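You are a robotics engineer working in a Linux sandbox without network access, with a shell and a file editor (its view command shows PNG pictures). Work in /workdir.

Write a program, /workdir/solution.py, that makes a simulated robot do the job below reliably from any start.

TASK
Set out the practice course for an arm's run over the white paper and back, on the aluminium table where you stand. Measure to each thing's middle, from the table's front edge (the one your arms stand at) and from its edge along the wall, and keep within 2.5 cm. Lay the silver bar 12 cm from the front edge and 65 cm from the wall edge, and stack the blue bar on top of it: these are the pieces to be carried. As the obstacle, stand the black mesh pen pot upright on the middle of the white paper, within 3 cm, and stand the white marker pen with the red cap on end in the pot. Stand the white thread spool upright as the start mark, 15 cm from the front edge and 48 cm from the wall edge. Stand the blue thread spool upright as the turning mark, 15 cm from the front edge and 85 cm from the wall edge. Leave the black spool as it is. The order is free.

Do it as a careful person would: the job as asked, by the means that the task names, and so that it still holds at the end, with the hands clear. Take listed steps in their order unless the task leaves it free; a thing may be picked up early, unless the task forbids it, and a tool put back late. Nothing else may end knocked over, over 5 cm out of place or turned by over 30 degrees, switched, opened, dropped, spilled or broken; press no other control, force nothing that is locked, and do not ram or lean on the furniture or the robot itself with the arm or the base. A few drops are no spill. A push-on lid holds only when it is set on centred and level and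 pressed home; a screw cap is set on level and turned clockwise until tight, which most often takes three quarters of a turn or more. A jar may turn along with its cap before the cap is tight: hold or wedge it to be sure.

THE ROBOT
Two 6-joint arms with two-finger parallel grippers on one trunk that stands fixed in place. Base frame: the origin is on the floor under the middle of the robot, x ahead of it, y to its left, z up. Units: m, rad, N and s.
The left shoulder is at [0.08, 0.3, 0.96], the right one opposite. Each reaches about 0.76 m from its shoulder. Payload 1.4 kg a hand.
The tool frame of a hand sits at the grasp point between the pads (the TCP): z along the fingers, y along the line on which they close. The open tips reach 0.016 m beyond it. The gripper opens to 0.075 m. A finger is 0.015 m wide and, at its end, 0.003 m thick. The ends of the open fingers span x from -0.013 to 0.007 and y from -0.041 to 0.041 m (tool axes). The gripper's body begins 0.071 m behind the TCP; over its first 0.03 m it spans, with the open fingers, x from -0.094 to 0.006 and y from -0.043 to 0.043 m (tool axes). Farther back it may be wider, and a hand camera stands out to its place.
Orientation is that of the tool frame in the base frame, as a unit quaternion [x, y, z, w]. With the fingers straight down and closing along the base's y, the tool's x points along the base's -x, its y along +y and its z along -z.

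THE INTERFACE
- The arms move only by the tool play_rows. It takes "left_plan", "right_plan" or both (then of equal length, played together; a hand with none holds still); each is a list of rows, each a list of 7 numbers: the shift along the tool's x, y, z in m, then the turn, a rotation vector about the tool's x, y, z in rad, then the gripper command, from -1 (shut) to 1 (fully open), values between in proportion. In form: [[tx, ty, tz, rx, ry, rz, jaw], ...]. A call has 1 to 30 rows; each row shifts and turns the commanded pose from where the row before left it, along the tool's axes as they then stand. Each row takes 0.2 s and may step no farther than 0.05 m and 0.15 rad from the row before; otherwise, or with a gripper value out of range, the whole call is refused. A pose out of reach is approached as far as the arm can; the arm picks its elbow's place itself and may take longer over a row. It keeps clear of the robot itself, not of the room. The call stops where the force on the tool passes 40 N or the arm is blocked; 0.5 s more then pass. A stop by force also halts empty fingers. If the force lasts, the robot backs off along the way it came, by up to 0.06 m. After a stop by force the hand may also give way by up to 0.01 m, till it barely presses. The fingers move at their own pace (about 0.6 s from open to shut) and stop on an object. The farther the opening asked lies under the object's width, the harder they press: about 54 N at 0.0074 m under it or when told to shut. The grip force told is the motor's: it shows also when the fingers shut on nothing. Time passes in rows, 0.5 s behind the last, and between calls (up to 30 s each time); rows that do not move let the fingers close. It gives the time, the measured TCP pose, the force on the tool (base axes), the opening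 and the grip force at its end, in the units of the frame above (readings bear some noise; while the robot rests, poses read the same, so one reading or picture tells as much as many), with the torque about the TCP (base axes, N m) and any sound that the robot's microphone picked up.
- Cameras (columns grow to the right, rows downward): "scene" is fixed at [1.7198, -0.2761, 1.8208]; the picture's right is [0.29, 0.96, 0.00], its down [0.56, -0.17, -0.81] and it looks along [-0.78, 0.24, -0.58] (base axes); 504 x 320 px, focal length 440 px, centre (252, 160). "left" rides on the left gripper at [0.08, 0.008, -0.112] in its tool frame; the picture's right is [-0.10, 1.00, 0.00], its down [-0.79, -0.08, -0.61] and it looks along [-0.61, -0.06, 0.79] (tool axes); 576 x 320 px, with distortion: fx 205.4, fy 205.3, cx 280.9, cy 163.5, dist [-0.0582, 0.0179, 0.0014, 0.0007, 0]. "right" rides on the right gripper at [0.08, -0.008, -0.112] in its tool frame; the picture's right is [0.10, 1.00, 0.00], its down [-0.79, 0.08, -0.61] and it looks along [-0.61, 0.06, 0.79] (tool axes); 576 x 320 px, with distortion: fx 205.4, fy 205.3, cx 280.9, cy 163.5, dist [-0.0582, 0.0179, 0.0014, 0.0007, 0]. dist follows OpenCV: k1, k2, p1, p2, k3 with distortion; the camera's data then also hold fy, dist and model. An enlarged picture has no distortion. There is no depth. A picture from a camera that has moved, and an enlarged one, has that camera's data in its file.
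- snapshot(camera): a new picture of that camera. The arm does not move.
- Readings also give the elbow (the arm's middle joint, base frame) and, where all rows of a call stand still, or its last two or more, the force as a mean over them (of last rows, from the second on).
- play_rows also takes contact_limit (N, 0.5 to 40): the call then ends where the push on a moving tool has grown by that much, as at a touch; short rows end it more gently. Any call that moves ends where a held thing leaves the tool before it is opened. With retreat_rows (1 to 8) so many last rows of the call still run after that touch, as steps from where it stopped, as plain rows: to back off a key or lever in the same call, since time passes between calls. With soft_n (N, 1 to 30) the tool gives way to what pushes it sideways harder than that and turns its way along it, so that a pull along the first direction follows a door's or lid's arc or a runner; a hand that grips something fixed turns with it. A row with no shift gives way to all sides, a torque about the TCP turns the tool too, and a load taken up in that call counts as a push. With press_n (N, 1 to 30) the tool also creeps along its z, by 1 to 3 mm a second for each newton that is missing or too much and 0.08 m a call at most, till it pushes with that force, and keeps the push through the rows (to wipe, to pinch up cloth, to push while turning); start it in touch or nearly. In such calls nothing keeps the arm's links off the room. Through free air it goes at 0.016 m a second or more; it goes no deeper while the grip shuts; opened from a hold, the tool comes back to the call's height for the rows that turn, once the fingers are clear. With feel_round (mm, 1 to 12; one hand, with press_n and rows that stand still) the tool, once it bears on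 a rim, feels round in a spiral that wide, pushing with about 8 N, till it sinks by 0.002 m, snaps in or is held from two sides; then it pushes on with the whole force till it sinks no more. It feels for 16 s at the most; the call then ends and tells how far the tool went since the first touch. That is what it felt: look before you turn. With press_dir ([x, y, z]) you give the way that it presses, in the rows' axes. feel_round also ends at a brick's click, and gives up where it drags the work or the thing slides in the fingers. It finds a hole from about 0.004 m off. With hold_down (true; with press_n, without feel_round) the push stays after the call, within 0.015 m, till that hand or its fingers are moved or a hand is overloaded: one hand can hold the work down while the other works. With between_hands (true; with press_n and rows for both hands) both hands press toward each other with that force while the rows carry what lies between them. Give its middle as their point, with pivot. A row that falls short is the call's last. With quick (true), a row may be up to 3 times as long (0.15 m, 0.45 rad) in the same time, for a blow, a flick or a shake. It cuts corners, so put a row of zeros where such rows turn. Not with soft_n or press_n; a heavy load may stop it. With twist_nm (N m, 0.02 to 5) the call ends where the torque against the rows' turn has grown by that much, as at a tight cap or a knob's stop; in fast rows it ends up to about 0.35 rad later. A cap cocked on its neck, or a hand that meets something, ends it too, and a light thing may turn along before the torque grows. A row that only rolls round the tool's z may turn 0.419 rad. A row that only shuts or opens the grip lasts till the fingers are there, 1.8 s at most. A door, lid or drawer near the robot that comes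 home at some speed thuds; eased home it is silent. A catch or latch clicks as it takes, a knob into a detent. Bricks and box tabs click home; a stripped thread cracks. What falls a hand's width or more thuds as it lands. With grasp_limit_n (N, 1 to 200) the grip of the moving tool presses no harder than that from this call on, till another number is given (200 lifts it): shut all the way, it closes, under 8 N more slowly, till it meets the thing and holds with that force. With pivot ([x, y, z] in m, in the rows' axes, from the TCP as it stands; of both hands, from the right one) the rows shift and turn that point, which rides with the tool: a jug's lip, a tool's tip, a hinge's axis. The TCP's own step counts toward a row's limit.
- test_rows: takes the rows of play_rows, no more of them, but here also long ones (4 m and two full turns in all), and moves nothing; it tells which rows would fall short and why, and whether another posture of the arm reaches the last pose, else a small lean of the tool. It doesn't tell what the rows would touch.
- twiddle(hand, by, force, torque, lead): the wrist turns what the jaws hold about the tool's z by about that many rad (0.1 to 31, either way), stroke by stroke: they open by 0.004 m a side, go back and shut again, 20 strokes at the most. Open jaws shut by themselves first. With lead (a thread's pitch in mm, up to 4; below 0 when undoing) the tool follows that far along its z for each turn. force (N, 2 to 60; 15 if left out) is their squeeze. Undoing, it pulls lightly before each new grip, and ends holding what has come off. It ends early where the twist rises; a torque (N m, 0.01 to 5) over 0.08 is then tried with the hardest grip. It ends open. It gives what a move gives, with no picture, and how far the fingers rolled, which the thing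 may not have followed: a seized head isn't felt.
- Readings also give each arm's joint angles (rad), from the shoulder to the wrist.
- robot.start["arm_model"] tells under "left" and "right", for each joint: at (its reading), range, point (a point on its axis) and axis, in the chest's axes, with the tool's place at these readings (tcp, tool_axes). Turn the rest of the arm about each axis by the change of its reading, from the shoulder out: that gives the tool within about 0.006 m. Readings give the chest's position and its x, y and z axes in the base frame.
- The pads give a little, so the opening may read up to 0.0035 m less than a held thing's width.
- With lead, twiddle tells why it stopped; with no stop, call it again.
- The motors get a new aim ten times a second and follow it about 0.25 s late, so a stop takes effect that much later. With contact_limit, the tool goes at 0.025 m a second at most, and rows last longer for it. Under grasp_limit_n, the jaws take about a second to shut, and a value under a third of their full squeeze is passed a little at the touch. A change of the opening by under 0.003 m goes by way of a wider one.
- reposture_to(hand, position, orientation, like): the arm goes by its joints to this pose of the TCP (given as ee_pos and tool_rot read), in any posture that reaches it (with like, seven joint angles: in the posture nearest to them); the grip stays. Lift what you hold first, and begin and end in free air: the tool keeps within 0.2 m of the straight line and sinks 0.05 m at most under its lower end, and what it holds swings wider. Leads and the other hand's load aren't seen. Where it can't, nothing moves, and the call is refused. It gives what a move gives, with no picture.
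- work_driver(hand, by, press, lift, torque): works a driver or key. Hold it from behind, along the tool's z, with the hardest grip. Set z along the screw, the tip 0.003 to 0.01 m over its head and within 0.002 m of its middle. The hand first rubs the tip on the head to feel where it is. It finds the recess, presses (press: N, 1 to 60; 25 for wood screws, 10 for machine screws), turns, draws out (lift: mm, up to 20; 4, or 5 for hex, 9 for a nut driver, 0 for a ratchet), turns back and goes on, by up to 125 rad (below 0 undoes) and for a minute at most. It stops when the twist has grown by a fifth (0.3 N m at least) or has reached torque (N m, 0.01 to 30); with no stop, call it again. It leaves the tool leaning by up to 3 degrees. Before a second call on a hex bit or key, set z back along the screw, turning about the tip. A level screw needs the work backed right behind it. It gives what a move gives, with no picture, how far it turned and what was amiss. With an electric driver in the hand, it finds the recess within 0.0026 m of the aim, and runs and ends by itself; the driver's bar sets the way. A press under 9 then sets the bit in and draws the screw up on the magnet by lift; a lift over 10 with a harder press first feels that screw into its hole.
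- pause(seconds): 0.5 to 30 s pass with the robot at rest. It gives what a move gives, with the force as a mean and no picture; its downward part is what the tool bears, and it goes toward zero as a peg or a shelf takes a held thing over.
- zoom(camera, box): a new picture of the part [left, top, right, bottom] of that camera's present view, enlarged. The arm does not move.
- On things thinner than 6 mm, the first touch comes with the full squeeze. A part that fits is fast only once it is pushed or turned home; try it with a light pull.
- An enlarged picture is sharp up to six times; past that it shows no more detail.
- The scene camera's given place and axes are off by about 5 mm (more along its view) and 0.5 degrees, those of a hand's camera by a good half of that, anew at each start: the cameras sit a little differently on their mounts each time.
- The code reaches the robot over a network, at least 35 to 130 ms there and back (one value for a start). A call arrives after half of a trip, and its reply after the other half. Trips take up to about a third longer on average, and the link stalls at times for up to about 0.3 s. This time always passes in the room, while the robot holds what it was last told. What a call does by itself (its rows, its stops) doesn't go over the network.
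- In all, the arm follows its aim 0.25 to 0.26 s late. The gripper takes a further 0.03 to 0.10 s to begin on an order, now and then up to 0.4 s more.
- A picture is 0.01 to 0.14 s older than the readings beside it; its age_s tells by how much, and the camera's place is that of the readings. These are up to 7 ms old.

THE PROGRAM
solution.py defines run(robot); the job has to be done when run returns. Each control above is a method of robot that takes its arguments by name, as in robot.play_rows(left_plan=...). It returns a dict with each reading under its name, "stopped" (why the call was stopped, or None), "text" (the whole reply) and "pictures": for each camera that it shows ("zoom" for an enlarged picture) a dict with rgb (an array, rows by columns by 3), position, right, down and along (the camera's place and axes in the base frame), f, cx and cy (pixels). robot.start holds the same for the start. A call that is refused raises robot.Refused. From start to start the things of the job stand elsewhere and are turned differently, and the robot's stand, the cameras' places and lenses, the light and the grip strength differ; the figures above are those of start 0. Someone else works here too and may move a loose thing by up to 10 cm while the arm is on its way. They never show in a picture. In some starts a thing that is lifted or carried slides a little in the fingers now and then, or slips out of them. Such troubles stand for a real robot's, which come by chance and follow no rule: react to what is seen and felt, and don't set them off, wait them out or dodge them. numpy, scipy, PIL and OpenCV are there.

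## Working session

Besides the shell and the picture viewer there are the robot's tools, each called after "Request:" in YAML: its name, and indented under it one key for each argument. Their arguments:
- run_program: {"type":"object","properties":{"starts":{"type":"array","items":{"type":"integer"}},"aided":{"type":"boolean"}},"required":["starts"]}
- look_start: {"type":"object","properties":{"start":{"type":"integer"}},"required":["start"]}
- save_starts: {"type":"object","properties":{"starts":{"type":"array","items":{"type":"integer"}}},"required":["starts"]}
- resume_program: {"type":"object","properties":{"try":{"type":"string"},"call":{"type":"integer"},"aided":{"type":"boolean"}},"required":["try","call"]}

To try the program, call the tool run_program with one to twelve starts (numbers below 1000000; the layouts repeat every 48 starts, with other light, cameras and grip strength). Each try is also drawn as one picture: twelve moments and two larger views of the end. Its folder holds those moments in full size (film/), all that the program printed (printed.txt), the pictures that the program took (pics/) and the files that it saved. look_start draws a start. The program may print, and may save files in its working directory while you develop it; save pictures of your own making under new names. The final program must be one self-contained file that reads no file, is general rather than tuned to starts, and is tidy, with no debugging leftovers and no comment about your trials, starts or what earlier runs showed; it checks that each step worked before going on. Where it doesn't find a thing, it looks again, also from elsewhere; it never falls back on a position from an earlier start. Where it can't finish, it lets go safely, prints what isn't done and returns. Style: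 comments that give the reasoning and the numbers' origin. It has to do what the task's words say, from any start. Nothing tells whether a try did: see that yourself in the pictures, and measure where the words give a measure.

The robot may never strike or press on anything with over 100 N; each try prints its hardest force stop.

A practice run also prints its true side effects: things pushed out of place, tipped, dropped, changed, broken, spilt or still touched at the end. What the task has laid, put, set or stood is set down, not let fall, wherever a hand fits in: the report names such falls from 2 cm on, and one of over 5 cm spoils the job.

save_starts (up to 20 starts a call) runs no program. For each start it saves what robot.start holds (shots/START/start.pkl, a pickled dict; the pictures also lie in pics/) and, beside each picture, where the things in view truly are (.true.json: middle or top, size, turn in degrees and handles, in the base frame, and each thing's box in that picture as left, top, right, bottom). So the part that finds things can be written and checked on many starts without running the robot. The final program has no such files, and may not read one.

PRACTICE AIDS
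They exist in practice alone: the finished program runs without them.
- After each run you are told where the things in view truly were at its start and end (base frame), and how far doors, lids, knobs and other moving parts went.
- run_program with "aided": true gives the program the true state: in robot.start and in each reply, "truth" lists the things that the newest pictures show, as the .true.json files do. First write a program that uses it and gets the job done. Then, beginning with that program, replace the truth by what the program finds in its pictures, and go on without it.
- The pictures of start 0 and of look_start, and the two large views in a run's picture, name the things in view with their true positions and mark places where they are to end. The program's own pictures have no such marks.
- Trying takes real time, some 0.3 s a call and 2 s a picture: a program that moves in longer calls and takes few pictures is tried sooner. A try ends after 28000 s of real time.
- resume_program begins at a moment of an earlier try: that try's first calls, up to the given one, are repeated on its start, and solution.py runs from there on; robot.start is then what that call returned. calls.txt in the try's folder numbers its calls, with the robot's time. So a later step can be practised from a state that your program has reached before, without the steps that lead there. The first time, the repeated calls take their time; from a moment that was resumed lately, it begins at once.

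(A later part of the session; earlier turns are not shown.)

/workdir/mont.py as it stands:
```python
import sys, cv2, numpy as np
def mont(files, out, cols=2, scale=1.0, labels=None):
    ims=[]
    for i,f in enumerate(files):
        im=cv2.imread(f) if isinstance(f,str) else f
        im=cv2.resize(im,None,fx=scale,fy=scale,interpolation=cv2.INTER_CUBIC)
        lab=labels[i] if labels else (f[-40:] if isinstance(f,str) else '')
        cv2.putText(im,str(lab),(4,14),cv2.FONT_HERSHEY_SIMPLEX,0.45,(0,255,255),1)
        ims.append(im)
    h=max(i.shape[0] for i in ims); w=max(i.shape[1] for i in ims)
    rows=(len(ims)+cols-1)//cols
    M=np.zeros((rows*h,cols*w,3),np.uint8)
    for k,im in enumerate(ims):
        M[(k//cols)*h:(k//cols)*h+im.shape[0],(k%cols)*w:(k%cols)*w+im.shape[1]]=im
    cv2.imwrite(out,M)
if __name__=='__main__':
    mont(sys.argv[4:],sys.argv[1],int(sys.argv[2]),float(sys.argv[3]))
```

```bash
cd /workdir && cat src/p5_act.py; cat dev/spy.py
```

```text
# ---------------------------------------------------------------------------- acting

def lookout(x, y, yaw, tilt):
    """A pose for the left hand, 8 cm over the tallest thing; the right hand's is its mirror image."""
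    return np.array([x, y, 1.03, yaw * DEG, tilt * DEG])


MIRROR = np.array([1, -1, 1, -1, 1])
HOME = lookout(0.168, 0.468, 57, 15)    # beside the robot, out of the scene camera's way
CORNER_LOOKOUTS = [lookout(0.30, 0.50, 45, 15), lookout(0.32, 0.44, 55, 20)]
# Near and far and from both sides, so that the error of every joint shows.
LOOKOUTS = [lookout(0.37, 0.26, -12, 15), lookout(0.43, 0.31, -58, 25), lookout(0.52, 0.17, -18, 40),
            lookout(0.39, 0.12, 28, 25), lookout(0.39, 0.06, -33, 24)]

TRAVEL, CARRY, CREEP = 0.028, 0.016, 0.005      # mean step of a row
TOUCH = 14          # N; the joints' friction alone changes the reading by up to about 10
BORNE = 5.5
OVERTRAVEL = 0.004  # a load is lowered this far beyond its place, to be sure that it stands


class Hitch(Exception):
    """A step did not go as planned."""


class Worker:
    """The robot at the table, with what it knows of both."""

    def __init__(self, robot):
        self.robot = robot
        self.readings = dict(robot.start)
        self.arms = [Arm(side, robot.start["arm_model"][side]) for side in ("left", "right")]
        self.openings = {arm: OPENING for arm in self.arms}     # as commanded; 0 while gripping
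        self.tiles = tiles(View(robot.start["pictures"]["scene"]))
        self.scene_camera = None
        self.table = None
        self.things = {}
        self.planner = None
        self.false_alarms = set()   # things that seemed to have moved, but had not

    def call(self, tool, **arguments):
        reply = getattr(self.robot, tool)(**arguments)
        self.readings.update(reply)
        return reply

    # ------------------------------------------------------------------------ moving

    def pose(self, arm):
        """Where the tool truly is, as (x, y, z, yaw, tilt)."""
        tcp, axes = arm.true(*arm.read(self.readings))
        yaw = np.arctan2(-axes[0, 1], axes[1, 1])
        return np.r_[tcp, yaw, np.arctan2(axes[:, 2] @ heading(yaw), -axes[2, 2])]

    def width(self, arm):
        return self.readings[arm.side + "_grip_width"]

    def play(self, arm, steps, **options):
        jaw = 2 * self.openings[arm] / OPENING - 1
        rows = [[*map(float, step), float(jaw)] for step in steps]
        return self.call("play_rows", **{arm.side + "_plan": rows}, **options)["stopped"]

    def set_fingers(self, arm, opening):
        self.openings[arm] = opening
        self.play(arm, np.zeros((2, 6)))

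    def go(self, arm, goal, pace, **options):
        """Go straight to a pose, easing in and out.  Gives why the move was stopped, if it was.

        The rows span the way from the measured pose, so the arm's sag is made up for.
        """
        start = self.pose(arm)
        count = int(max(np.linalg.norm((goal - start)[:3]),
                        np.linalg.norm((goal - start)[3:]) / 3.2) / pace) + 2
        if count > 30:
            return self.go(arm, (start + goal) / 2, pace, **options) or self.go(arm, goal, pace, **options)
        shares = np.linspace(0, 1, count + 1)[1:, None]
        poses = start + shares ** 2 * (3 - 2 * shares) * (goal - start)
        frames = [arm.read(self.readings), *zip(*arm.command(poses[:, :3], tool_axes(poses)))]
        return self.play(arm, [
            np.r_[(after - before) @ axes, Rotation.from_matrix(axes.T @ turned).as_rotvec()]
            for (before, axes), (after, turned) in zip(frames, frames[1:])], **options)

    def reach(self, arm, goal, pace, within=0.008, **options):
        """Go to a pose and make sure of it: friction lets the arm come to rest short of its aim."""
        for _ in range(4):
            stopped = self.go(arm, goal, pace, **options)
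            if stopped:
                raise Hitch(f"the {arm.side} arm was stopped: {stopped}")
            off = np.linalg.norm((self.pose(arm) - goal) * [1, 1, 1, 0.07, 0.04])
            if off < within:
                return
        if off > within + 0.008:
            raise Hitch(f"the {arm.side} arm stays {off:.3f} m off its aim")

    def travel(self, arm, goal):
        """Take the empty hand to a pose, clear of everything on the map."""
        way = [goal]
        if self.planner:
            way = route(arm, self.table, self.planner.others(), self.pose(arm), goal,
                        hand_spheres(self.openings[arm]), loaded=False)
            if way is None:
                raise Hitch(f"no clear way for the {arm.side} hand")
        for pose in way:
            self.reach(arm, pose, TRAVEL)

    def withdraw(self, arm):
        """Home by way of the free air over all things, wherever they may now be."""
        pose = self.pose(arm)
        out = pose[:3] - arm.foot
        # Higher up the arm reaches less far, so it draws in, or leans the tool, as little as needed.
        clear = [np.r_[arm.foot[:2] + share * out[:2], max(pose[2], 1.04), pose[3], tilt]
                 for share in np.linspace(1, 0.6, 21) for tilt in (pose[4], max(pose[4], 30 * DEG))]
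        way = [next((each for each in clear if (arm.slack(between(pose, each))[2:] > 0).all()), clear[-1])]
        if pose[2] > 1.015:
            way = []
        for station in way + [HOME * MIRROR ** (arm.sign < 0)]:
            self.reach(arm, station, TRAVEL, within=0.012)
        if self.openings[arm] < OPENING:
            self.set_fingers(arm, OPENING)

    # ------------------------------------------------------------------------ looking

    def scene_view(self):
        view = stitch([self.call("zoom", camera="scene", box=box)["pictures"]["zoom"]
                       for box in self.tiles])
        if self.scene_camera:
            view.place, view.axes = self.scene_camera
        for arm in self.arms:
            for piece in arm_pieces(arm, self.readings):
                view.cover(view.blind, piece, 2)
        return view

    def hand_view(self, arm):
        picture = self.call("snapshot", camera=arm.side)["pictures"][arm.side]
        view = HandView(picture, arm, self.readings)
        return view

    def tour(self, arm, lookouts):
        """Hand pictures from high over the table."""
        views = []
        for pose in lookouts:
            self.reach(arm, pose * MIRROR ** (arm.sign < 0), TRAVEL, within=0.015)
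            views.append(self.hand_view(arm))
        self.withdraw(arm)
        return views

    def on_table(self, places):
        """Which places could hold a loose thing within reach."""
        if self.table is None:
            return (places[:, 0] > 0.28) & (places[:, 0] < 0.84) & (abs(places[:, 1] - 0.07) < 0.6)
        front, wall, _ = self.table.measure(places).T
        return ((front > -0.01) & (front < 0.56) & (wall > 0) & (wall < TABLE_WIDTH + 0.01)
                & (room(self.table, [], places[:, None]) > 0))

    def take_stock(self, view, found, expected):
        """Add to found what the view shows: first what is where it was expected, then the rest."""
        for anywhere in (False, True):
            for name in SHAPES:
                if name not in found:
                    others = [found.get(other) or expected[other] for other in {**expected, **found}
                              if other != name and (other in found or not anywhere)]
                    thing = locate(view, name, others, expected.get(name), anywhere and self.on_table)
                    if thing:
                        found[name] = thing
            # The blue bar all but hides the silver one, but could not lie that high without it.
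            if "blue bar" in found and on_top(found["blue bar"]) and "silver bar" in expected:
                found["silver bar"] = expected["silver bar"]
            if "pot" in found and "marker" not in found and "marker" in expected:
                if not expected["marker"].lying:
                    marker = marker_in_pot(view, found["pot"])
                    found.update({"marker": marker} if marker else {})
        return found

    def survey(self):
        """Renew the map.  What the scene camera does not show is sought with the hand cameras."""
        expected = dict(self.things)
        found = self.take_stock(self.scene_view(), {}, expected)
        for name in ("paper", "black spool"):   # they are not handled, so hidden means unmoved
            if name in expected:
                found.setdefault(name, expected[name])
        for arm in self.arms:
            if len(found) < len(SHAPES):
                for view in self.tour(arm, LOOKOUTS):
                    self.take_stock(view, found, expected)
        self.things.clear()
        self.things.update(found)

    def get_bearings(self):
        """Calibrate the arms and cameras, map the things and find the table's edges."""
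        left, right = self.arms
        # Both hands start close over the table: up by 0.145 m, and back by 0.04 m to stay in reach.
        rise = [[0.01, 0, -0.036, 0, 0, 0, 1]] * 4
        self.call("play_rows", left_plan=rise, right_plan=rise)
        self.withdraw(right)
        hands = self.tour(left, CORNER_LOOKOUTS[:1] + LOOKOUTS) + self.tour(right, LOOKOUTS)
        scene = self.scene_view()
        self.things, sightings = calibrate(scene, hands, self.arms, self.take_stock(scene, {}, {}))
        for arm in self.arms:
            if sum(view is not scene and view.arm is arm for view, _, _ in sightings) < 8:
                raise Hitch(f"the {arm.side} hand's camera sees too little to calibrate the arm")
        self.scene_camera = scene.place, scene.axes
        self.table = (find_table(hands[0], scene, self.things)
                      or find_table(self.tour(left, CORNER_LOOKOUTS[1:])[0], scene, self.things))
        if self.table is None:
            raise Hitch("the table's corner is not to be seen")
        for view in hands:
            self.take_stock(view, self.things, {})
        if "paper" not in self.things:
            raise Hitch("the white paper is not to be seen")

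    def strays(self, *left_out):
        """Names of the things that the scene camera no longer shows where the map has them."""
        view, names = self.scene_view(), set()
        for name, thing in self.things.items():
            under = name == "silver bar" and on_top(self.things.get("blue bar", thing))
            if name in left_out or name in self.false_alarms or under or thing.lean % LYING:
                continue
            others = [other for other in self.things.values() if other is not thing]
            fitted, edges = refine(view, thing, view.hidden_by(others, thing))
            if edges.visible > 0.6 and (edges.support < 0.5 or fitted.away(thing) > 0.012):
                names.add(name)
        return names

    # ------------------------------------------------------------------------ handling

    def aim(self, move):
        """From just before the thing, see that all is as mapped.  Gives the corrected grasp."""
        thing = move.thing
        strays = self.strays()
        seen = locate(self.hand_view(move.arm), thing.name, self.planner.others(thing.name), thing,
                      lambda places: np.linalg.norm((places - thing.centre)[:, :2], axis=1) < 0.02)
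        twist = wrap(seen.yaw - thing.yaw, thing.shape.period) * thing.lying if seen else 0.0
        if not seen or seen.lean != thing.lean or seen.away(thing) > 0.016 or abs(twist) > 10 * DEG:
            strays |= {thing.name} - self.false_alarms
            seen, twist = thing, 0.0
        if strays:
            raise Hitch("no longer where it was: " + ", ".join(sorted(strays)), strays)
        # The camera looks along the table, so it judges sideways better than the map, but not ahead.
        sideways = heading(move.grasp[3] + np.pi / 2)
        shift = seen.centre - thing.centre + (turn(2, twist) - np.eye(3)) @ (move.grasp[:3] - thing.centre)
        return move.grasp + np.r_[(shift @ sideways) * sideways, twist, 0]

    def holds(self, move):
        """Whether the fingers stand as far apart as the thing is thick."""
        thick = 0.004 if move.thing.name == "pot" else 2 * move.thing.shape.radius
        return max(thick - 0.008, 0.0006) < self.width(move.arm) < thick + 0.012

    def pick_up(self, move):
        arm = move.arm
        self.openings[arm] = opening_for(move.thing)
        self.travel(arm, backed(move.grasp))
        grasp = self.aim(move)
        self.reach(arm, backed(grasp, 0.4 * BACK), CARRY, within=0.004)
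        self.reach(arm, grasp, CREEP, within=0.0025)
        self.set_fingers(arm, 0.0)
        if not self.holds(move):
            raise Hitch(f"the fingers closed to {self.width(arm):.3f} m on the {move.thing.name}")

    def carry(self, move, way):
        for pose in way:
            self.reach(move.arm, pose, CARRY, within=0.003 if pose is way[-1] else 0.007)
            if not self.holds(move):
                raise Hitch(f"the {move.thing.name} slipped out")

    def lower(self, arm, place):
        """Lower the load till it stands.  Gives how far above its place it did so."""
        refusals = 0
        for _ in range(7):
            before = self.pose(arm)[2]
            stopped = self.go(arm, raised(place, -OVERTRAVEL), CREEP, contact_limit=TOUCH)
            height = self.pose(arm)[2]
            refusals = refusals + 1 if before - height < 0.002 else 0
            if height < place[2] + 0.001 or self.readings[arm.side + "_ft_force"][2] > BORNE or refusals > 2:
                break
        return height - place[2]

    def set_down(self, move):
        arm = move.arm
        self.lower(arm, move.place)
        self.things[move.thing.name] = move.target
        self.let_go(arm, opening_for(move.thing))

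    def let_go(self, arm, opening):
        self.set_fingers(arm, opening)
        pose = self.pose(arm)
        self.reach(arm, backed(pose), CREEP * 2)

    def carry_out(self, move):
        self.pick_up(move)
        self.carry(move, [raised(move.grasp, LIFT), *move.way])
        self.set_down(move)

    def work(self):
        self.get_bearings()
        self.planner = Planner(self.arms, self.table, self.things)
        for _ in range(16):
            move = self.planner.next_move(ORDER)
            if move is None:
                break
            before, alarms = dict(self.things), set()
            try:
                self.carry_out(move)
                self.false_alarms.clear()
            except Hitch as hitch:
                print("Trying again:", hitch.args[0])
                alarms = set(*hitch.args[1:])
                self.let_go(move.arm, opening_for(move.thing))
            self.withdraw(move.arm)
            self.survey()
            self.false_alarms |= {name for name in alarms & set(self.things)
                                  if self.things[name].away(before[name]) < 0.008}


def run(robot):
    worker = Worker(robot)
    try:
        worker.work()
    except (Hitch, robot.Refused) as error:
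        print("Stopped:", error.args[0])
    undone = [name for name in ORDER if not (worker.planner and worker.planner.done(name))]
    print("Not in place: " + ", ".join(undone) if undone else "The course is set out.")


# ======== development only: logs every call
import pickle as _pk, time as _tm, traceback as _tb
np.set_printoptions(precision=3,suppress=True,linewidth=200)
_run=run; _W={}; _LOG=[]
def _wrap(cls,name,after=None,before=None):
    f=getattr(cls,name)
    def g(self,*a,**k):
        if before: before(self,*a,**k)
        t0=_tm.process_time(); o=f(self,*a,**k)
        if after: after(self,o,_tm.process_time()-t0,*a,**k)
        return o
    setattr(cls,name,g)
def _fmt(w,t): return f"{t.name[:7]}({w.table.measure(t.centre)[0]:.3f},{w.table.measure(t.centre)[1]:.3f}"+(f",{np.degrees(wrap(t.yaw)):.0f}" if t.lean else '')+(f",lean{np.degrees(t.lean):.0f}" if t.lean not in t.shape.rests[:1] else '')+(',top' if 'bar' in t.name and on_top(t) else '')+')'
_N=[0]
def _call(w,o,dt,tool,**k):
    _N[0]+=1; _W['w']=w
    _LOG.append((_N[0],tool,k,{a:b for a,b in o.items() if a!='pictures'},{c:{a:b for a,b in p.items() if a!='rgb'} for c,p in o.get('pictures',{}).items()}))
def _go(w,o,dt,arm,goal,pace,**k):
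    e=w.pose(arm)-goal; R=turn(2,goal[3])
    print(f"  #{_N[0]} {arm.side[0]} go {goal[:3]} y{np.degrees(goal[3]):.0f} t{np.degrees(goal[4]):.0f} err(ahead,side,up){(1000*e[:3]@R).round(1)} {np.degrees(e[3:]).round(1)} F{np.array(w.readings[arm.side+'_ft_force']).round(1)} w{1000*w.width(arm):.1f} g{w.readings[arm.side+'_grasp_force']:.0f}",(o or '')[:70],'CL' if k else '')
def _fing(w,o,dt,arm,op): print(f"  #{_N[0]} {arm.side[0]} fingers {op:.3f} -> w{1000*w.width(arm):.1f} grip {w.readings[arm.side+'_grasp_force']} z{w.pose(arm)[2]:.4f} F{np.array(w.readings[arm.side+'_ft_force']).round(1)}")
def _map(w,o,dt,*a): print(f"#{_N[0]} MAP {dt:.0f}s",' '.join(_fmt(w,t) for t in w.things.values()),'MISSING' if len(w.things)<8 else '')
def _mv(p,m,dt,*a):
    w=_W['w']
    if m: print(f"#{_N[0]} MOVE {dt:.0f}s {m.arm.side} {_fmt(w,m.thing)} -> {_fmt(w,m.target)} tilt {np.degrees(m.grasp[4]):.0f}/{np.degrees(m.place[4]):.0f} way {len(m.way)} h{100*(m.way[:,2].max()-m.grasp[2]):.0f}")
def _aim(w,o,dt,m): print(f"  #{_N[0]} aim corr {(1000*(o-m.grasp)[:3]).round(1)} {np.degrees((o-m.grasp)[3]):.1f}")
_K=[0]
def _view(w,v,dt,*a):
    _K[0]+=1; n=f"v{_N[0]:03d}_{a[0].side if a else 'scene'}"
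    cv2.imwrite(n+'.jpg',v.rgb[...,::-1].clip(0,255).astype(np.uint8),[1,96])
    _LOG.append((_N[0],'view',n,dict(place=v.place,axes=v.axes,given=v.given,focal=v.focal,middle=v.middle,distortion=v.distortion,blind=np.packbits(v.blind),things={k:(t.name,t.centre,t.yaw,t.lean) for k,t in w.things.items()},table=w.table and (w.table.corner,w.table.yaw),arms={r.side:(r.offsets,r.mount) for r in w.arms}),None))
_wrap(Worker,'call',_call); _wrap(Worker,'go',_go); _wrap(Worker,'set_fingers',_fing); _wrap(Worker,'survey',_map); _wrap(Worker,'get_bearings',_map)
_wrap(Planner,'next_move',_mv); _wrap(Worker,'aim',_aim); _wrap(Worker,'scene_view',_view); _wrap(Worker,'hand_view',_view)
_TN={'silver bar':'raw aluminium bar','blue bar':'finished anodised bar','pot':'pen pot','marker':'marker pen','white spool':'part-used thread spool','blue spool':'part-used thread spool'}
def _peek(w,m,tag):
    if 'truth' not in w.readings: return
    v=w.hand_view(m.arm); tr=w.readings.get('truth'); 
    tr=tr if isinstance(tr,list) else sum([x if isinstance(x,list) else [x] for x in tr.values()],[])
    c=[t for t in tr if isinstance(t,dict) and t.get('name')==_TN[m.thing.name]]
    p=w.pose(m.arm); A=turn(2,p[3])
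    if not c: print(f"  #{_N[0]} PEEK {tag} none",str(tr)[:0]); return
    t=min(c,key=lambda t:np.linalg.norm(np.array(t['centre'])-p[:3]))
    exp=tool_axes(p)@((m.thing.centre-m.grasp[:3])@tool_axes(m.grasp))
    print(f"  #{_N[0]} PEEK {tag} off(ahead,side,up) {(1000*(np.array(t['centre'])-p[:3]-exp)@A).round(1)}",{k:v for k,v in t.items() if k not in('name','centre','box','size')})
_wrap(Worker,'pick_up',lambda w,o,dt,m:_peek(w,m,'gripped'))
_wrap(Worker,'set_down',before=lambda w,m:_peek(w,m,'above'))
_wrap(Worker,'let_go',before=lambda w,a,op:_peek(w,_W['m'],'lowered'))
_wrap(Worker,'carry_out',before=lambda w,m:_W.update(m=m))
def run(robot):
    import builtins,functools
    f=open('dbg.txt','w'); real=builtins.print
    def pr(*a,**k):
        real(*a,file=f,flush=True)
        if not str(a[0]).lstrip().startswith('#'): real(*a)
    globals()['print']=pr
    try: _run(robot)
    except Exception: pr(_tb.format_exc())
    finally: _pk.dump(_LOG,open('log.pkl','wb'))
```

```bash
cd /workdir && sed -n 150,185p src/p4_plan.py; cat dev/t14.py dev/t13.py dev/rl.py dev/t8.py; ls runs
```

```text
        return raised(self.place, lift_for(self.target))

    def sweep(self):
        """The room that hand and load take up at the two ends, as centres and radii."""
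        hand = hand_spheres(opening_for(self.thing))
        poses = np.array([backed(pose, share * BACK) for pose in (self.grasp, self.place)
                          for share in (0, 0.5, 1)])
        carried = np.array([self.grasp, raised(self.grasp, LIFT), self.above, self.place])
        points = [spheres_at(poses, hand).reshape(-1, 3), spheres_at(carried, self.load).reshape(-1, 3)]
        return np.vstack(points), np.r_[np.tile(hand[:, 3], len(poses)), np.zeros(len(points[1]))]

    def gap(self, thing):
        points, radii = self.sweep()
        return (thing.distance(points) - radii).min()


def lift_for(target):
    """From how high a thing is lowered: the marker's foot has to clear the pot's rim."""
    return LIFT + SHAPES["pot"].length * (target.name == "marker" and not target.lying)


class Grasps:
    """All the ways in which one arm can take hold of a thing, one to a row.

    Each has its tool pose, a cost, the thing's middle in tool axes, and ahead: 1 if a lying
    thing's top points the way the tool leans, -1 if the other way, 0 if the thing stands.
    """

    def __init__(self, arm, thing, askew):
        shape, pot = thing.shape, thing.name == "pot"
        # The pot is wider than the hand opens, so its wall is pinched at one side of the rim.
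        sides = (-0.039, 0.039) if pot else (0.0,)
        if pot:
            alongs, best = (0.039, 0.043, 0.047), 0.039
        elif "spool" in thing.name:     # above the middle, so that it hangs true
            alongs, best = (0.002, 0.012, 0.022), 0.012
exec(open('/workdir/dev/rl.py').read())
model=pickle.load(open('/workdir/shots/0/start.pkl','rb'))['arm_model']
arms={s:Arm(s,model[s]) for s in('left','right')}
def torques(arm,q):
    def pot(q):
        l=arm.links(q); tcp,ax=arm.forward(q)
        return 9.8*(1.2*(l[0][2]+l[1][2])/2+1.0*(l[1][2]+l[2][2])/2+.4*l[3][2]+.75*(tcp+ax@[-.03,0,-.1])[2])
    return -np.array([(pot(q+1e-4*e)-pot(q-1e-4*e))/2e-4 for e in np.eye(6)])
D=[]
for f in sorted(glob.glob('/workdir/runs/01[0-9]_*/poses.pkl')):
    P=pickle.load(open(f,'rb'))
    for s,arm in arms.items():
        Q=[p for p in P if p['side']==s]
        for p in Q: p['tau']=torques(arm,p['ang'])
        D.append((f.split('/')[3][4:]+s[0],arm,Q))
def resid(arm,p,x):
    q=p['ang']+x[:6]+x[18:24]*(p['ang']-MID_REACH)+x[24:30]*p['tau']+x[30:36]*np.tanh(p['tau']/.05)
    tcp,tool=arm.forward(q); tool=tool@rotation(x[12:15]); tcp=tcp+tool@x[15:18]+x[36:39]
    c,a=tcp+tool@(p['mounted'][0]+x[9:12]),tool@rotation(x[6:9])@p['mounted'][1]
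    return p['W']@np.r_[c-p['p'],Rotation.from_matrix(p['a'].T@a).as_rotvec()]
def sp(joint=4,trot=0,tsh=0,gain=0,flex=0,play=0,base=0):
    return np.r_[[joint*DEG]*6,[.3*DEG]*3,[.003]*3,[trot*DEG]*3,[tsh]*3,[gain]*6,flex*DEG*np.array([1,.2,.3,1,1,1]),[play*DEG]*6,[base]*3]
def fit(arm,Q,s):
    on=s>0
    def res(z):
        x=np.zeros(len(s)); x[on]=z*s[on]; r=np.concatenate([resid(arm,p,x) for p in Q])
        return np.r_[np.sign(r)*np.sqrt(4*np.log1p(r*r/4)),z]
    f=least_squares(res,np.zeros(on.sum())); x=np.zeros(len(s)); x[on]=f.x*s[on]
    return x,2*f.cost+np.linalg.slogdet(f.jac.T@f.jac)[1]
if __name__=='__main__':
  for k,s in dict(joint=sp(),trot=sp(trot=2),tsh=sp(tsh=.007),gain=sp(gain=.015),flex=sp(flex=1),play=sp(play=.5),base=sp(base=.007)).items():
    R=[fit(a,Q,s) for n,a,Q in D]; X=np.array([r[0] for r in R])
    print(k,'%.0f'%sum(r[1] for r in R),np.array([r[1] for r in R]).round(0)[::2])
    on=(s>0); on[:12]=k=='joint'
    print('   mean',(X.mean(0)/np.where(s>0,s,1))[on].round(2),'sd',(X.std(0)/np.where(s>0,s,1))[on].round(2))
"""cache per-view camera fits as gaussian pose measurements"""
exec(open('/workdir/dev/t11.py').read().split("if __name__=='__main__':\n  for run")[0])
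for run in sys.argv[1:]:
    arms,H,V=hviews(run); out=[]; seen=set()
    for v in H:
        if v.loaded: continue
        key=tuple(np.round(v.angles/.05).astype(int))+(v.arm.side,)
        if key in seen: continue
        seen.add(key)
        r=fitcam(v,v.T,v.arm,v.angles,v.mounted)
        if r is None or r[3]>.85: continue
        p,a=v.place,v.axes=r[1]; S=[]
        for t in v.T.values():
            e=find_edges(v,t,v.hidden_by([o for o in v.T.values() if o is not t],t),3)
            if e.support>.6 and e.visible>.25: S.append((t,e))
        if not S: continue
        def res(x):
            m=np.concatenate([e.misfit(v,t,p+x[:3],a@rotation(x[3:])) for t,e in S]); return np.r_[.3*np.sign(m)*np.sqrt(np.log1p(m*m)),x/[.03,.03,.03,.1,.1,.1]]
        f=least_squares(res,np.zeros(6),x_scale=.005)
        C=np.linalg.inv(f.jac.T@f.jac)+np.diag([.0007]*3+[.002]*3)**2
        out.append(dict(n=v.n,side=v.arm.side,ang=v.angles,mounted=v.mounted,p=p+f.x[:3],a=a@rotation(f.x[3:]),W=np.linalg.cholesky(np.linalg.inv(C)).T,k=len(S)))
    pickle.dump(out,open(f'/workdir/runs/{run}/poses.pkl','wb')); print(run,len(out))
"""load logged views of a run"""
import pickle,glob,sys,numpy as np,cv2
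for f in sorted(glob.glob('/workdir/src/p*.py')): exec(open(f).read())
np.set_printoptions(precision=3,suppress=True,linewidth=200)
TN={'raw aluminium bar':'silver bar','finished anodised bar':'blue bar','pen pot':'pot','marker pen':'marker','sheet of paper':'paper','thread spool':'black spool'}
def tname(t):
    if t['name']=='part-used thread spool': return 'white spool' if sorted(t['size'])[0]>0.05 else 'blue spool'
    return TN.get(t['name'])
def views(run):
    L=pickle.load(open(f'/workdir/runs/{run}/log.pkl','rb')); out=[]; tr={}
    for x in L:
        if x[1] in('zoom','snapshot'):
            for t in x[3].get('truth',[]):
                if tname(t): tr[tname(t)]=t
                elif 'table top' in t['name']: tr['table']=t
        if x[1]=='view': out.append((x[0],x[2],x[3],dict(tr)))
    return out
def mkview(run,name,d):
    rgb=cv2.imread(f'/workdir/runs/{run}/{name}.jpg')[...,::-1]
    v=View(dict(rgb=rgb,right=d['axes'][:,0],down=d['axes'][:,1],along=d['axes'][:,2],position=d['place'],f=d['focal'][0],fy=d['focal'][1],cx=d['middle'][0],cy=d['middle'][1],dist=d['distortion']))
    v.given=d['given']; v.blind=np.unpackbits(d['blind'])[:rgb.shape[0]*rgb.shape[1]].reshape(rgb.shape[:2]).copy()
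    return v
def things(d): return {k:Thing(*t) for k,t in d['things'].items()}
def draw(v,ths,table=None,scale=1,crop=None,blind=True):
    im=v.rgb[...,::-1].clip(0,255).astype(np.uint8).copy()
    if blind: im[v.blind>0]=(im[v.blind>0]*0.7+[40,0,40]).astype(np.uint8)
    im=cv2.resize(im,None,fx=scale,fy=scale,interpolation=cv2.INTER_CUBIC)
    dot=lambda p,c:[cv2.circle(im,tuple(np.round((q+.5)*scale-.5).astype(int).tolist()),0 if scale<2 else 1,c,-1) for q in p if abs(q).max()<5000]
    for t in ths:
        for cue,c,n in t.parts():
            if v.in_front(c): dot(v.traced(c,n)[1],(0,255,0))
    if table:
        for pts in (table.point(0,np.arange(0,1.2,.02)),table.point(np.arange(0,.5,.02),0)):
            dot(v.pixels(pts[(pts-v.place)@v.axes[:,2]>.03]),(0,0,255))
    if crop is not None:
        c,r=crop; p=((v.pixels(c)+.5)*scale).astype(int); im=im[max(0,p[1]-r):p[1]+r,max(0,p[0]-r):p[0]+r]
    return im
from data import *
import json,os
def truth(i):
    T={}
    for f in glob.glob(f'../shots/{i}/pics/*.true.json'):
        d=json.load(open(f)); d=d if isinstance(d,list) else d.get('things',d)
        for k,v in things_of(d).items(): T.setdefault(k,v)
    return T
def sim(T,arms,verbose=True):
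    T=dict(T); table=T.pop('table'); T.setdefault('black spool',resting('black spool',table.point(.285,.249),0,0.)); out=[]
    P=Planner(arms,table,T)
    for k in range(12):
        t0=time.time(); m=P.next_move(ORDER)
        if m is None: break
        t=m.target
        if t.name=='marker' and not t.lying: t=replace(t,lean=.3)
        T[t.name]=t
        out.append(f"{m.arm.side[0].upper()}:{t.name.split()[0][:2]}{t.name.split()[-1][0]}{'' if P.done(t.name) else '*(%.2f,%.2f)'%tuple(table.measure(t.centre)[:2])} t{np.degrees(m.grasp[4]):.0f}"+(f"/{np.degrees(m.place[4]):.0f}" if abs(m.place[4]-m.grasp[4])>.01 else '')+(f" sk{np.degrees(wrap(m.grasp[3]-m.thing.yaw,np.pi)):.0f}" if m.thing.lying and abs(wrap(m.grasp[3]-m.thing.yaw,np.pi))>.01 else '')+f" w{len(m.way)}"+(f" h{100*(m.way[:,2].max()-m.grasp[2]):.0f}" if m.way[:,2].max()-m.grasp[2]>.035 else '')+(f" {time.time()-t0:.0f}s" if time.time()-t0>3 else ''))
    return [n for n in ORDER if not P.done(n)],out
if __name__=='__main__':
    st=pickle.load(open('../shots/0/start.pkl','rb')); arms=[Arm(s,st['arm_model'][s]) for s in('left','right')]
    for i in map(int,sys.argv[1:]):
        T=truth(i); miss=[n for n in list(SHAPES)+['table'] if n not in T and n!='black spool']
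        if miss: print(i,'missing',miss); continue
        if os.environ.get('FAR'):
            d=np.array([.362,.644,.85])-T['table'].corner; T={n:(replace(t,corner=t.corner+d) if n=='table' else t.shifted([d[0],d[1],0])) for n,t in T.items()}
        left,out=sim(T,arms); print(i,T['table'].corner[:2],'LEFT',left,' | '.join(out),flush=True)
004_start0
005_start1
005_start12
005_start21
005_start3
006_start11
006_start16
006_start17
006_start20
006_start23
006_start31
006_start7
006_start8
007_start0
007_start10
007_start13
007_start15
007_start16
007_start18
007_start2
007_start4
007_start5
007_start6
007_start7
007_start9
008_start5
009_start5
010_start0
010_start1
010_start10
010_start11
010_start12
010_start2
010_start3
010_start4
010_start6
010_start7
010_start8
010_start9
```

```bash
cd /workdir && cat dev/t10.py dev/t11.py dev/data.py dev/cmd.py; nproc; free -g
```

```text
"""true camera pose for every hand view of aided runs"""
exec(open('/workdir/dev/rl.py').read())
import os
def truth_things(tr,mapped):
    o={}
    for n,t in tr.items():
        if n=='table': continue
        c=np.array(t['centre'],float); yaw=np.radians(t.get('yaw') or 0)+(np.pi/2 if 'bar' in n else 0)
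        if n=='paper': k=np.array(t['corners']); yaw=np.arctan2(*(k[1]-k[0])[1::-1])-np.pi/2; c=k.mean(0)
        lying=n in('marker','blue bar','silver bar')
        th=resting(n,c,yaw,LYING*lying)
        if n=='blue bar' and abs(c[2]-.8875)<.002: th=replace(th,centre=th.centre+.025*UP)
        if abs(th.centre[2]-c[2])>.0025: continue
        if lying and n in mapped and abs(wrap(mapped[n].yaw-th.yaw))>1.6: th=th.shifted([0,0,np.pi])
        o[n]=th
    return o
def fitcam(v,T,arm,ang,mounted):
    def cam(x):
        tcp,tool=arm.forward(ang+arm.offsets+x)
        return tcp+tool@(mounted[0]+arm.mount[3:]),tool@rotation(arm.mount[:3])@mounted[1]
    x=np.zeros(6)
    for reach,tol in ((45,12),(20,5),(6,2),(3,1.2),(3,1)):
        v.place,v.axes=cam(x); S=[]
        for n,t in T.items():
            hid=v.hidden_by([o for o in T.values() if o is not t],t)
            if reach<10: e=find_edges(v,t,hid,min(reach,4)); g=e.support>.5 and e.visible>.25
            else: e=slide_edges(v,t,v.blind,reach); g=e and e.support>.7 and e.visible>.5
            if g: S.append((t,e))
        if not S: return None
        def res(x):
            m=np.concatenate([e.misfit(v,t,*cam(x)) for t,e in S])/tol
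            return np.r_[.3*np.sign(m)*np.sqrt(np.log1p(m*m)),x/(4*DEG)]
        f=least_squares(res,x,x_scale=.01); x=f.x
    m=np.concatenate([e.misfit(v,t,*cam(x)) for t,e in S])
    return x,cam(x),[t.name for t,e in S],np.median(abs(m)),f.jac.T@f.jac
if __name__=='__main__':
  for run in sys.argv[1:]:
    L=pickle.load(open(f'/workdir/runs/{run}/log.pkl','rb')); V=views(run)
    model=pickle.load(open('/workdir/shots/0/start.pkl','rb'))['arm_model']
    cal=[x for x in V if x[2]['table']][0]; first=[x for x in V if 'scene' in x[1]][0]
    out=[]
    for n,name,d,tr in V:
        if 'scene' in name: continue
        side=name.split('_')[1]; arm=Arm(side,model[side]); arm.offsets,arm.mount=cal[2]['arms'][side]
        rd=[x[3] for x in L if x[1]=='play_rows' and x[0]<n][-1]
        if rd[side+'_grasp_force']>5: continue
        tcp,tool=arm.read(rd); ang=arm.inverse(tcp,tool)[0]
        mounted=tool.T@(d['given'][0]-tcp),tool.T@d['given'][1]
        v=mkview(run,name,d); T=truth_things(tr if d['table'] else first[3],things(d if d['table'] else cal[2]))
        r=fitcam(v,T,arm,ang,mounted)
        if r is None: print(run,name,'none'); continue
        x,cam,names,med,H=r
        p0,a0=arm.forward(ang+arm.offsets); p1,a1=arm.forward(ang+arm.offsets+x)
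        yaw=np.arctan2(-a0[0,1],a0[1,1]); tilt=np.arctan2(a0[:,2]@heading(yaw),-a0[2,2])
        print(run[4:],name[:6],'aside%4.0f tilt%3.0f r%.2f'%(np.degrees(yaw-arm.bearing(p0)),np.degrees(tilt),np.linalg.norm((p0-arm.foot)[:2])),'dTCP',(1000*(p1-p0)).round(0),'drot',np.degrees(Rotation.from_matrix(a1@a0.T).as_rotvec()@turn(2,yaw)).round(1),'q',np.degrees(x+arm.offsets).round(1),len(names),'%.1f'%med)
        out.append(dict(n=n,side=side,ang=ang,x=x+arm.offsets,mount=arm.mount,cam=cam,names=names,med=med,H=H,mounted=mounted))
    pickle.dump(out,open(f'/workdir/runs/{run}/truecam.pkl','wb'))
"""global true offsets per arm, from all hand views of an aided run"""
exec(open('/workdir/dev/t10.py').read().split("if __name__")[0])
def hviews(run):
    L=pickle.load(open(f'/workdir/runs/{run}/log.pkl','rb')); V=views(run)
    model=pickle.load(open('/workdir/shots/0/start.pkl','rb'))['arm_model']
    cal=[x for x in V if x[2]['table']][0]; first=[x for x in V if 'scene' in x[1]][0]
    arms={s:Arm(s,model[s]) for s in model if s in('left','right')}
    for s,a in arms.items(): a.offsets,a.mount=cal[2]['arms'][s]
    H=[]
    for n,name,d,tr in V:
        if 'scene' in name: continue
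        side=name.split('_')[1]; arm=arms[side]
        rd=[x[3] for x in L if x[1]=='play_rows' and x[0]<n][-1]
        v=mkview(run,name,d); v.__class__=HandView; v.arm=arm; v.tcp,tool=arm.read(rd); v.angles=arm.inverse(v.tcp,tool)[0]
        v.mounted=tool.T@(d['given'][0]-v.tcp),tool.T@d['given'][1]; v.name=name; v.loaded=rd[side+'_grasp_force']>5
        v.T=truth_things(tr if d['table'] else first[3],things(d if d['table'] else cal[2])); v.d=d; v.n=n; v.tr=tr
        H.append(v)
    return arms,H,V
if __name__=='__main__':
  for run in sys.argv[1:]:
    arms,H,V=hviews(run); out={}
    for side,arm in arms.items():
        hs=[v for v in H if v.arm is arm and not v.loaded]; x=np.r_[arm.offsets,arm.mount]
        for reach,tol in ((16,4),(8,2.5),(5,2),(3,1.2),(3,1)):
            S=[]
            for v in hs:
                v.place,v.axes=v.camera(x[:6],x[6:])
                for t in v.T.values():
                    hid=v.hidden_by([o for o in v.T.values() if o is not t],t)
                    if reach<10: e=find_edges(v,t,hid,min(reach,4)); g=e.support>.5 and e.visible>.25
                    else: e=slide_edges(v,t,v.blind,reach); g=e and e.support>.7 and e.visible>.5
                    if g: S.append((v,t,e))
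            def res(x):
                c={v:v.camera(x[:6],x[6:]) for v in hs}
                m=np.concatenate([e.misfit(v,t,*c[v]) for v,t,e in S])/tol
                return np.r_[.5*np.sign(m)*np.sqrt(np.log1p(m*m)),x/np.r_[[6*DEG]*6,[.4*DEG]*3,[.003]*3]]
            x=least_squares(res,x,x_scale=np.r_[[.02]*6,[.005]*3,[.003]*3]).x
        meds=[np.median(abs(np.concatenate([e.misfit(v,t,*v.camera(x[:6],x[6:])) for w,t,e in S if w is v]))) if any(w is v for w,_,_ in S) else 9.9 for v in hs]
        tip=arm.forward(MID_REACH+x[:6])[0]-arm.forward(MID_REACH)[0]
        print(run[4:],side[0],'true',np.degrees(x[:6]).round(1),'cal',np.degrees(arm.offsets).round(1),'mount',np.degrees(x[6:9]).round(1),(1000*x[9:]).round(1),'tip',(1000*tip).round(0),'res',' '.join('%.1f'%m for m in meds[:14]))
        out[side]=x
    pickle.dump(out,open(f'/workdir/runs/{run}/trueoff.pkl','wb'))
import sys,pickle,glob,time,numpy as np,cv2
sys.path.insert(0,'/workdir')
from mont import mont
src=''.join(open(f).read() for f in sorted(glob.glob('/workdir/src/p*.py')))
exec(compile(src,'src','exec'))
np.set_printoptions(precision=3,suppress=True,linewidth=170)
def tname(t):
    n=t['name']
    if n=='part-used thread spool': return 'white spool' if t['size'][0]>.05 or t['size'][1]>.05 else 'blue spool'
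    return {'raw aluminium bar':'silver bar','aluminium table top':'table','finished anodised bar':'blue bar','pen pot':'pot','sheet of paper':'paper','marker pen':'marker','thread spool':'black spool'}.get(n)
def things_of(truth):
    o={}
    for t in truth:
        n=tname(t)
        if n is None: continue
        if n=='table': o[n]=Table(np.array([t['top'][0]-.5095,t['top'][1]+.598,.85]),0.); continue
        yaw=np.radians(t.get('yaw') or 0)+(np.pi/2 if 'bar' in n else 0)
        if n=='paper': c=np.array(t['corners']); yaw=np.arctan2(*(c[1]-c[0])[1::-1])-np.pi/2
        o[n]=resting(n,t['centre'],yaw,LYING*(n in('marker','blue bar','silver bar')))
    return o
def load(run):
    log=pickle.load(open(run+'/log.pkl','rb')); tiles=[];close=[];hands=[];prev=None;last=None;T=None
    arms={s:Arm(s,log[0][2]['arm_model'][s]) for s in('left','right')}
    for n,a,o in log:
        if n=='note': prev=a; continue
        if 'left_ee_pos' in o: last=o
        if n=='start': T=things_of(o['truth'])
        if 'truth' in o:
            for k,v in things_of(o['truth']).items(): T.setdefault(k,v)
        if n=='snapshot' and a['camera']=='scene': pass
        elif n=='snapshot': hands.append((o['pictures'][a['camera']],arms[a['camera']],last))
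        if n=='zoom': (tiles if prev=='tile' else close).append(o['pictures']['zoom'])
    return tiles,close,hands,T,arms
def draw(view,things,scale=1):
    im=cv2.resize(view.rgb[...,::-1].clip(0,255).astype(np.uint8),None,fx=scale,fy=scale,interpolation=cv2.INTER_CUBIC)
    for t in things:
        for cue,c,n in t.parts():
            if view.in_front(c):
                for u in view.traced(c,n)[1]:
                    if np.abs(u).max()<5000: cv2.circle(im,tuple(np.round((u+.5)*scale-.5).astype(int)),0 if scale<2 else 1,(0,255,0),-1)
    return im
RUNS=sorted(glob.glob('/workdir/runs/00[56]_start*'))
RUNS7=sorted(glob.glob('/workdir/runs/007_start*'))
def loadcal(run):
    tiles,close,hands,T,arms=load(run); v=stitch(tiles); c=pickle.load(open(run+'/cal.pkl','rb'))
    v.place,v.axes=c['scene']
    for s,a in arms.items(): a.offsets,a.mount=c['arms'][s]
    return v,[HandView(*h) for h in hands],{n:Thing(*a[:3],LYING*bool(a[3])) for n,a in c['things'].items()},T,arms
import pickle,sys,numpy as np
from scipy.spatial.transform import Rotation as R
np.set_printoptions(precision=1,suppress=True,linewidth=200)
L=pickle.load(open(sys.argv[1]+'/log.pkl','rb'))
a,b=int(sys.argv[2]),int(sys.argv[3])
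cmd={}
for n,tool,k,o,_ in L:
    if tool!='play_rows': continue
    for s in ('left','right'):
        if s+'_plan' not in k: continue
        p,q=np.array(o[s+'_ee_pos']),R.from_quat(o[s+'_tool_rot'])
        if s not in cmd: cmd[s]=[p.copy(),q]; continue
        d0=cmd[s][0].copy()
        for r in k[s+'_plan']:
            cmd[s][0]=cmd[s][0]+cmd[s][1].apply(r[:3]); cmd[s][1]=cmd[s][1]*R.from_rotvec(r[3:6])
        if a<=n<=b: print(n,s[0],len(k[s+'_plan']),'t%.1f'%o['time'],'dcmd',1000*(cmd[s][0]-d0),'meas-cmd',1000*(p-cmd[s][0]),np.degrees((cmd[s][1].inv()*q).as_rotvec()),'F',np.array(o[s+'_ft_force']),o['stopped'] or '')
        if o['stopped']: print(o['text'][:600])
2
               total        used        free      shared  buff/cache   available
Mem:               3           0           3           0           0           3
Swap:              0           0           0
```

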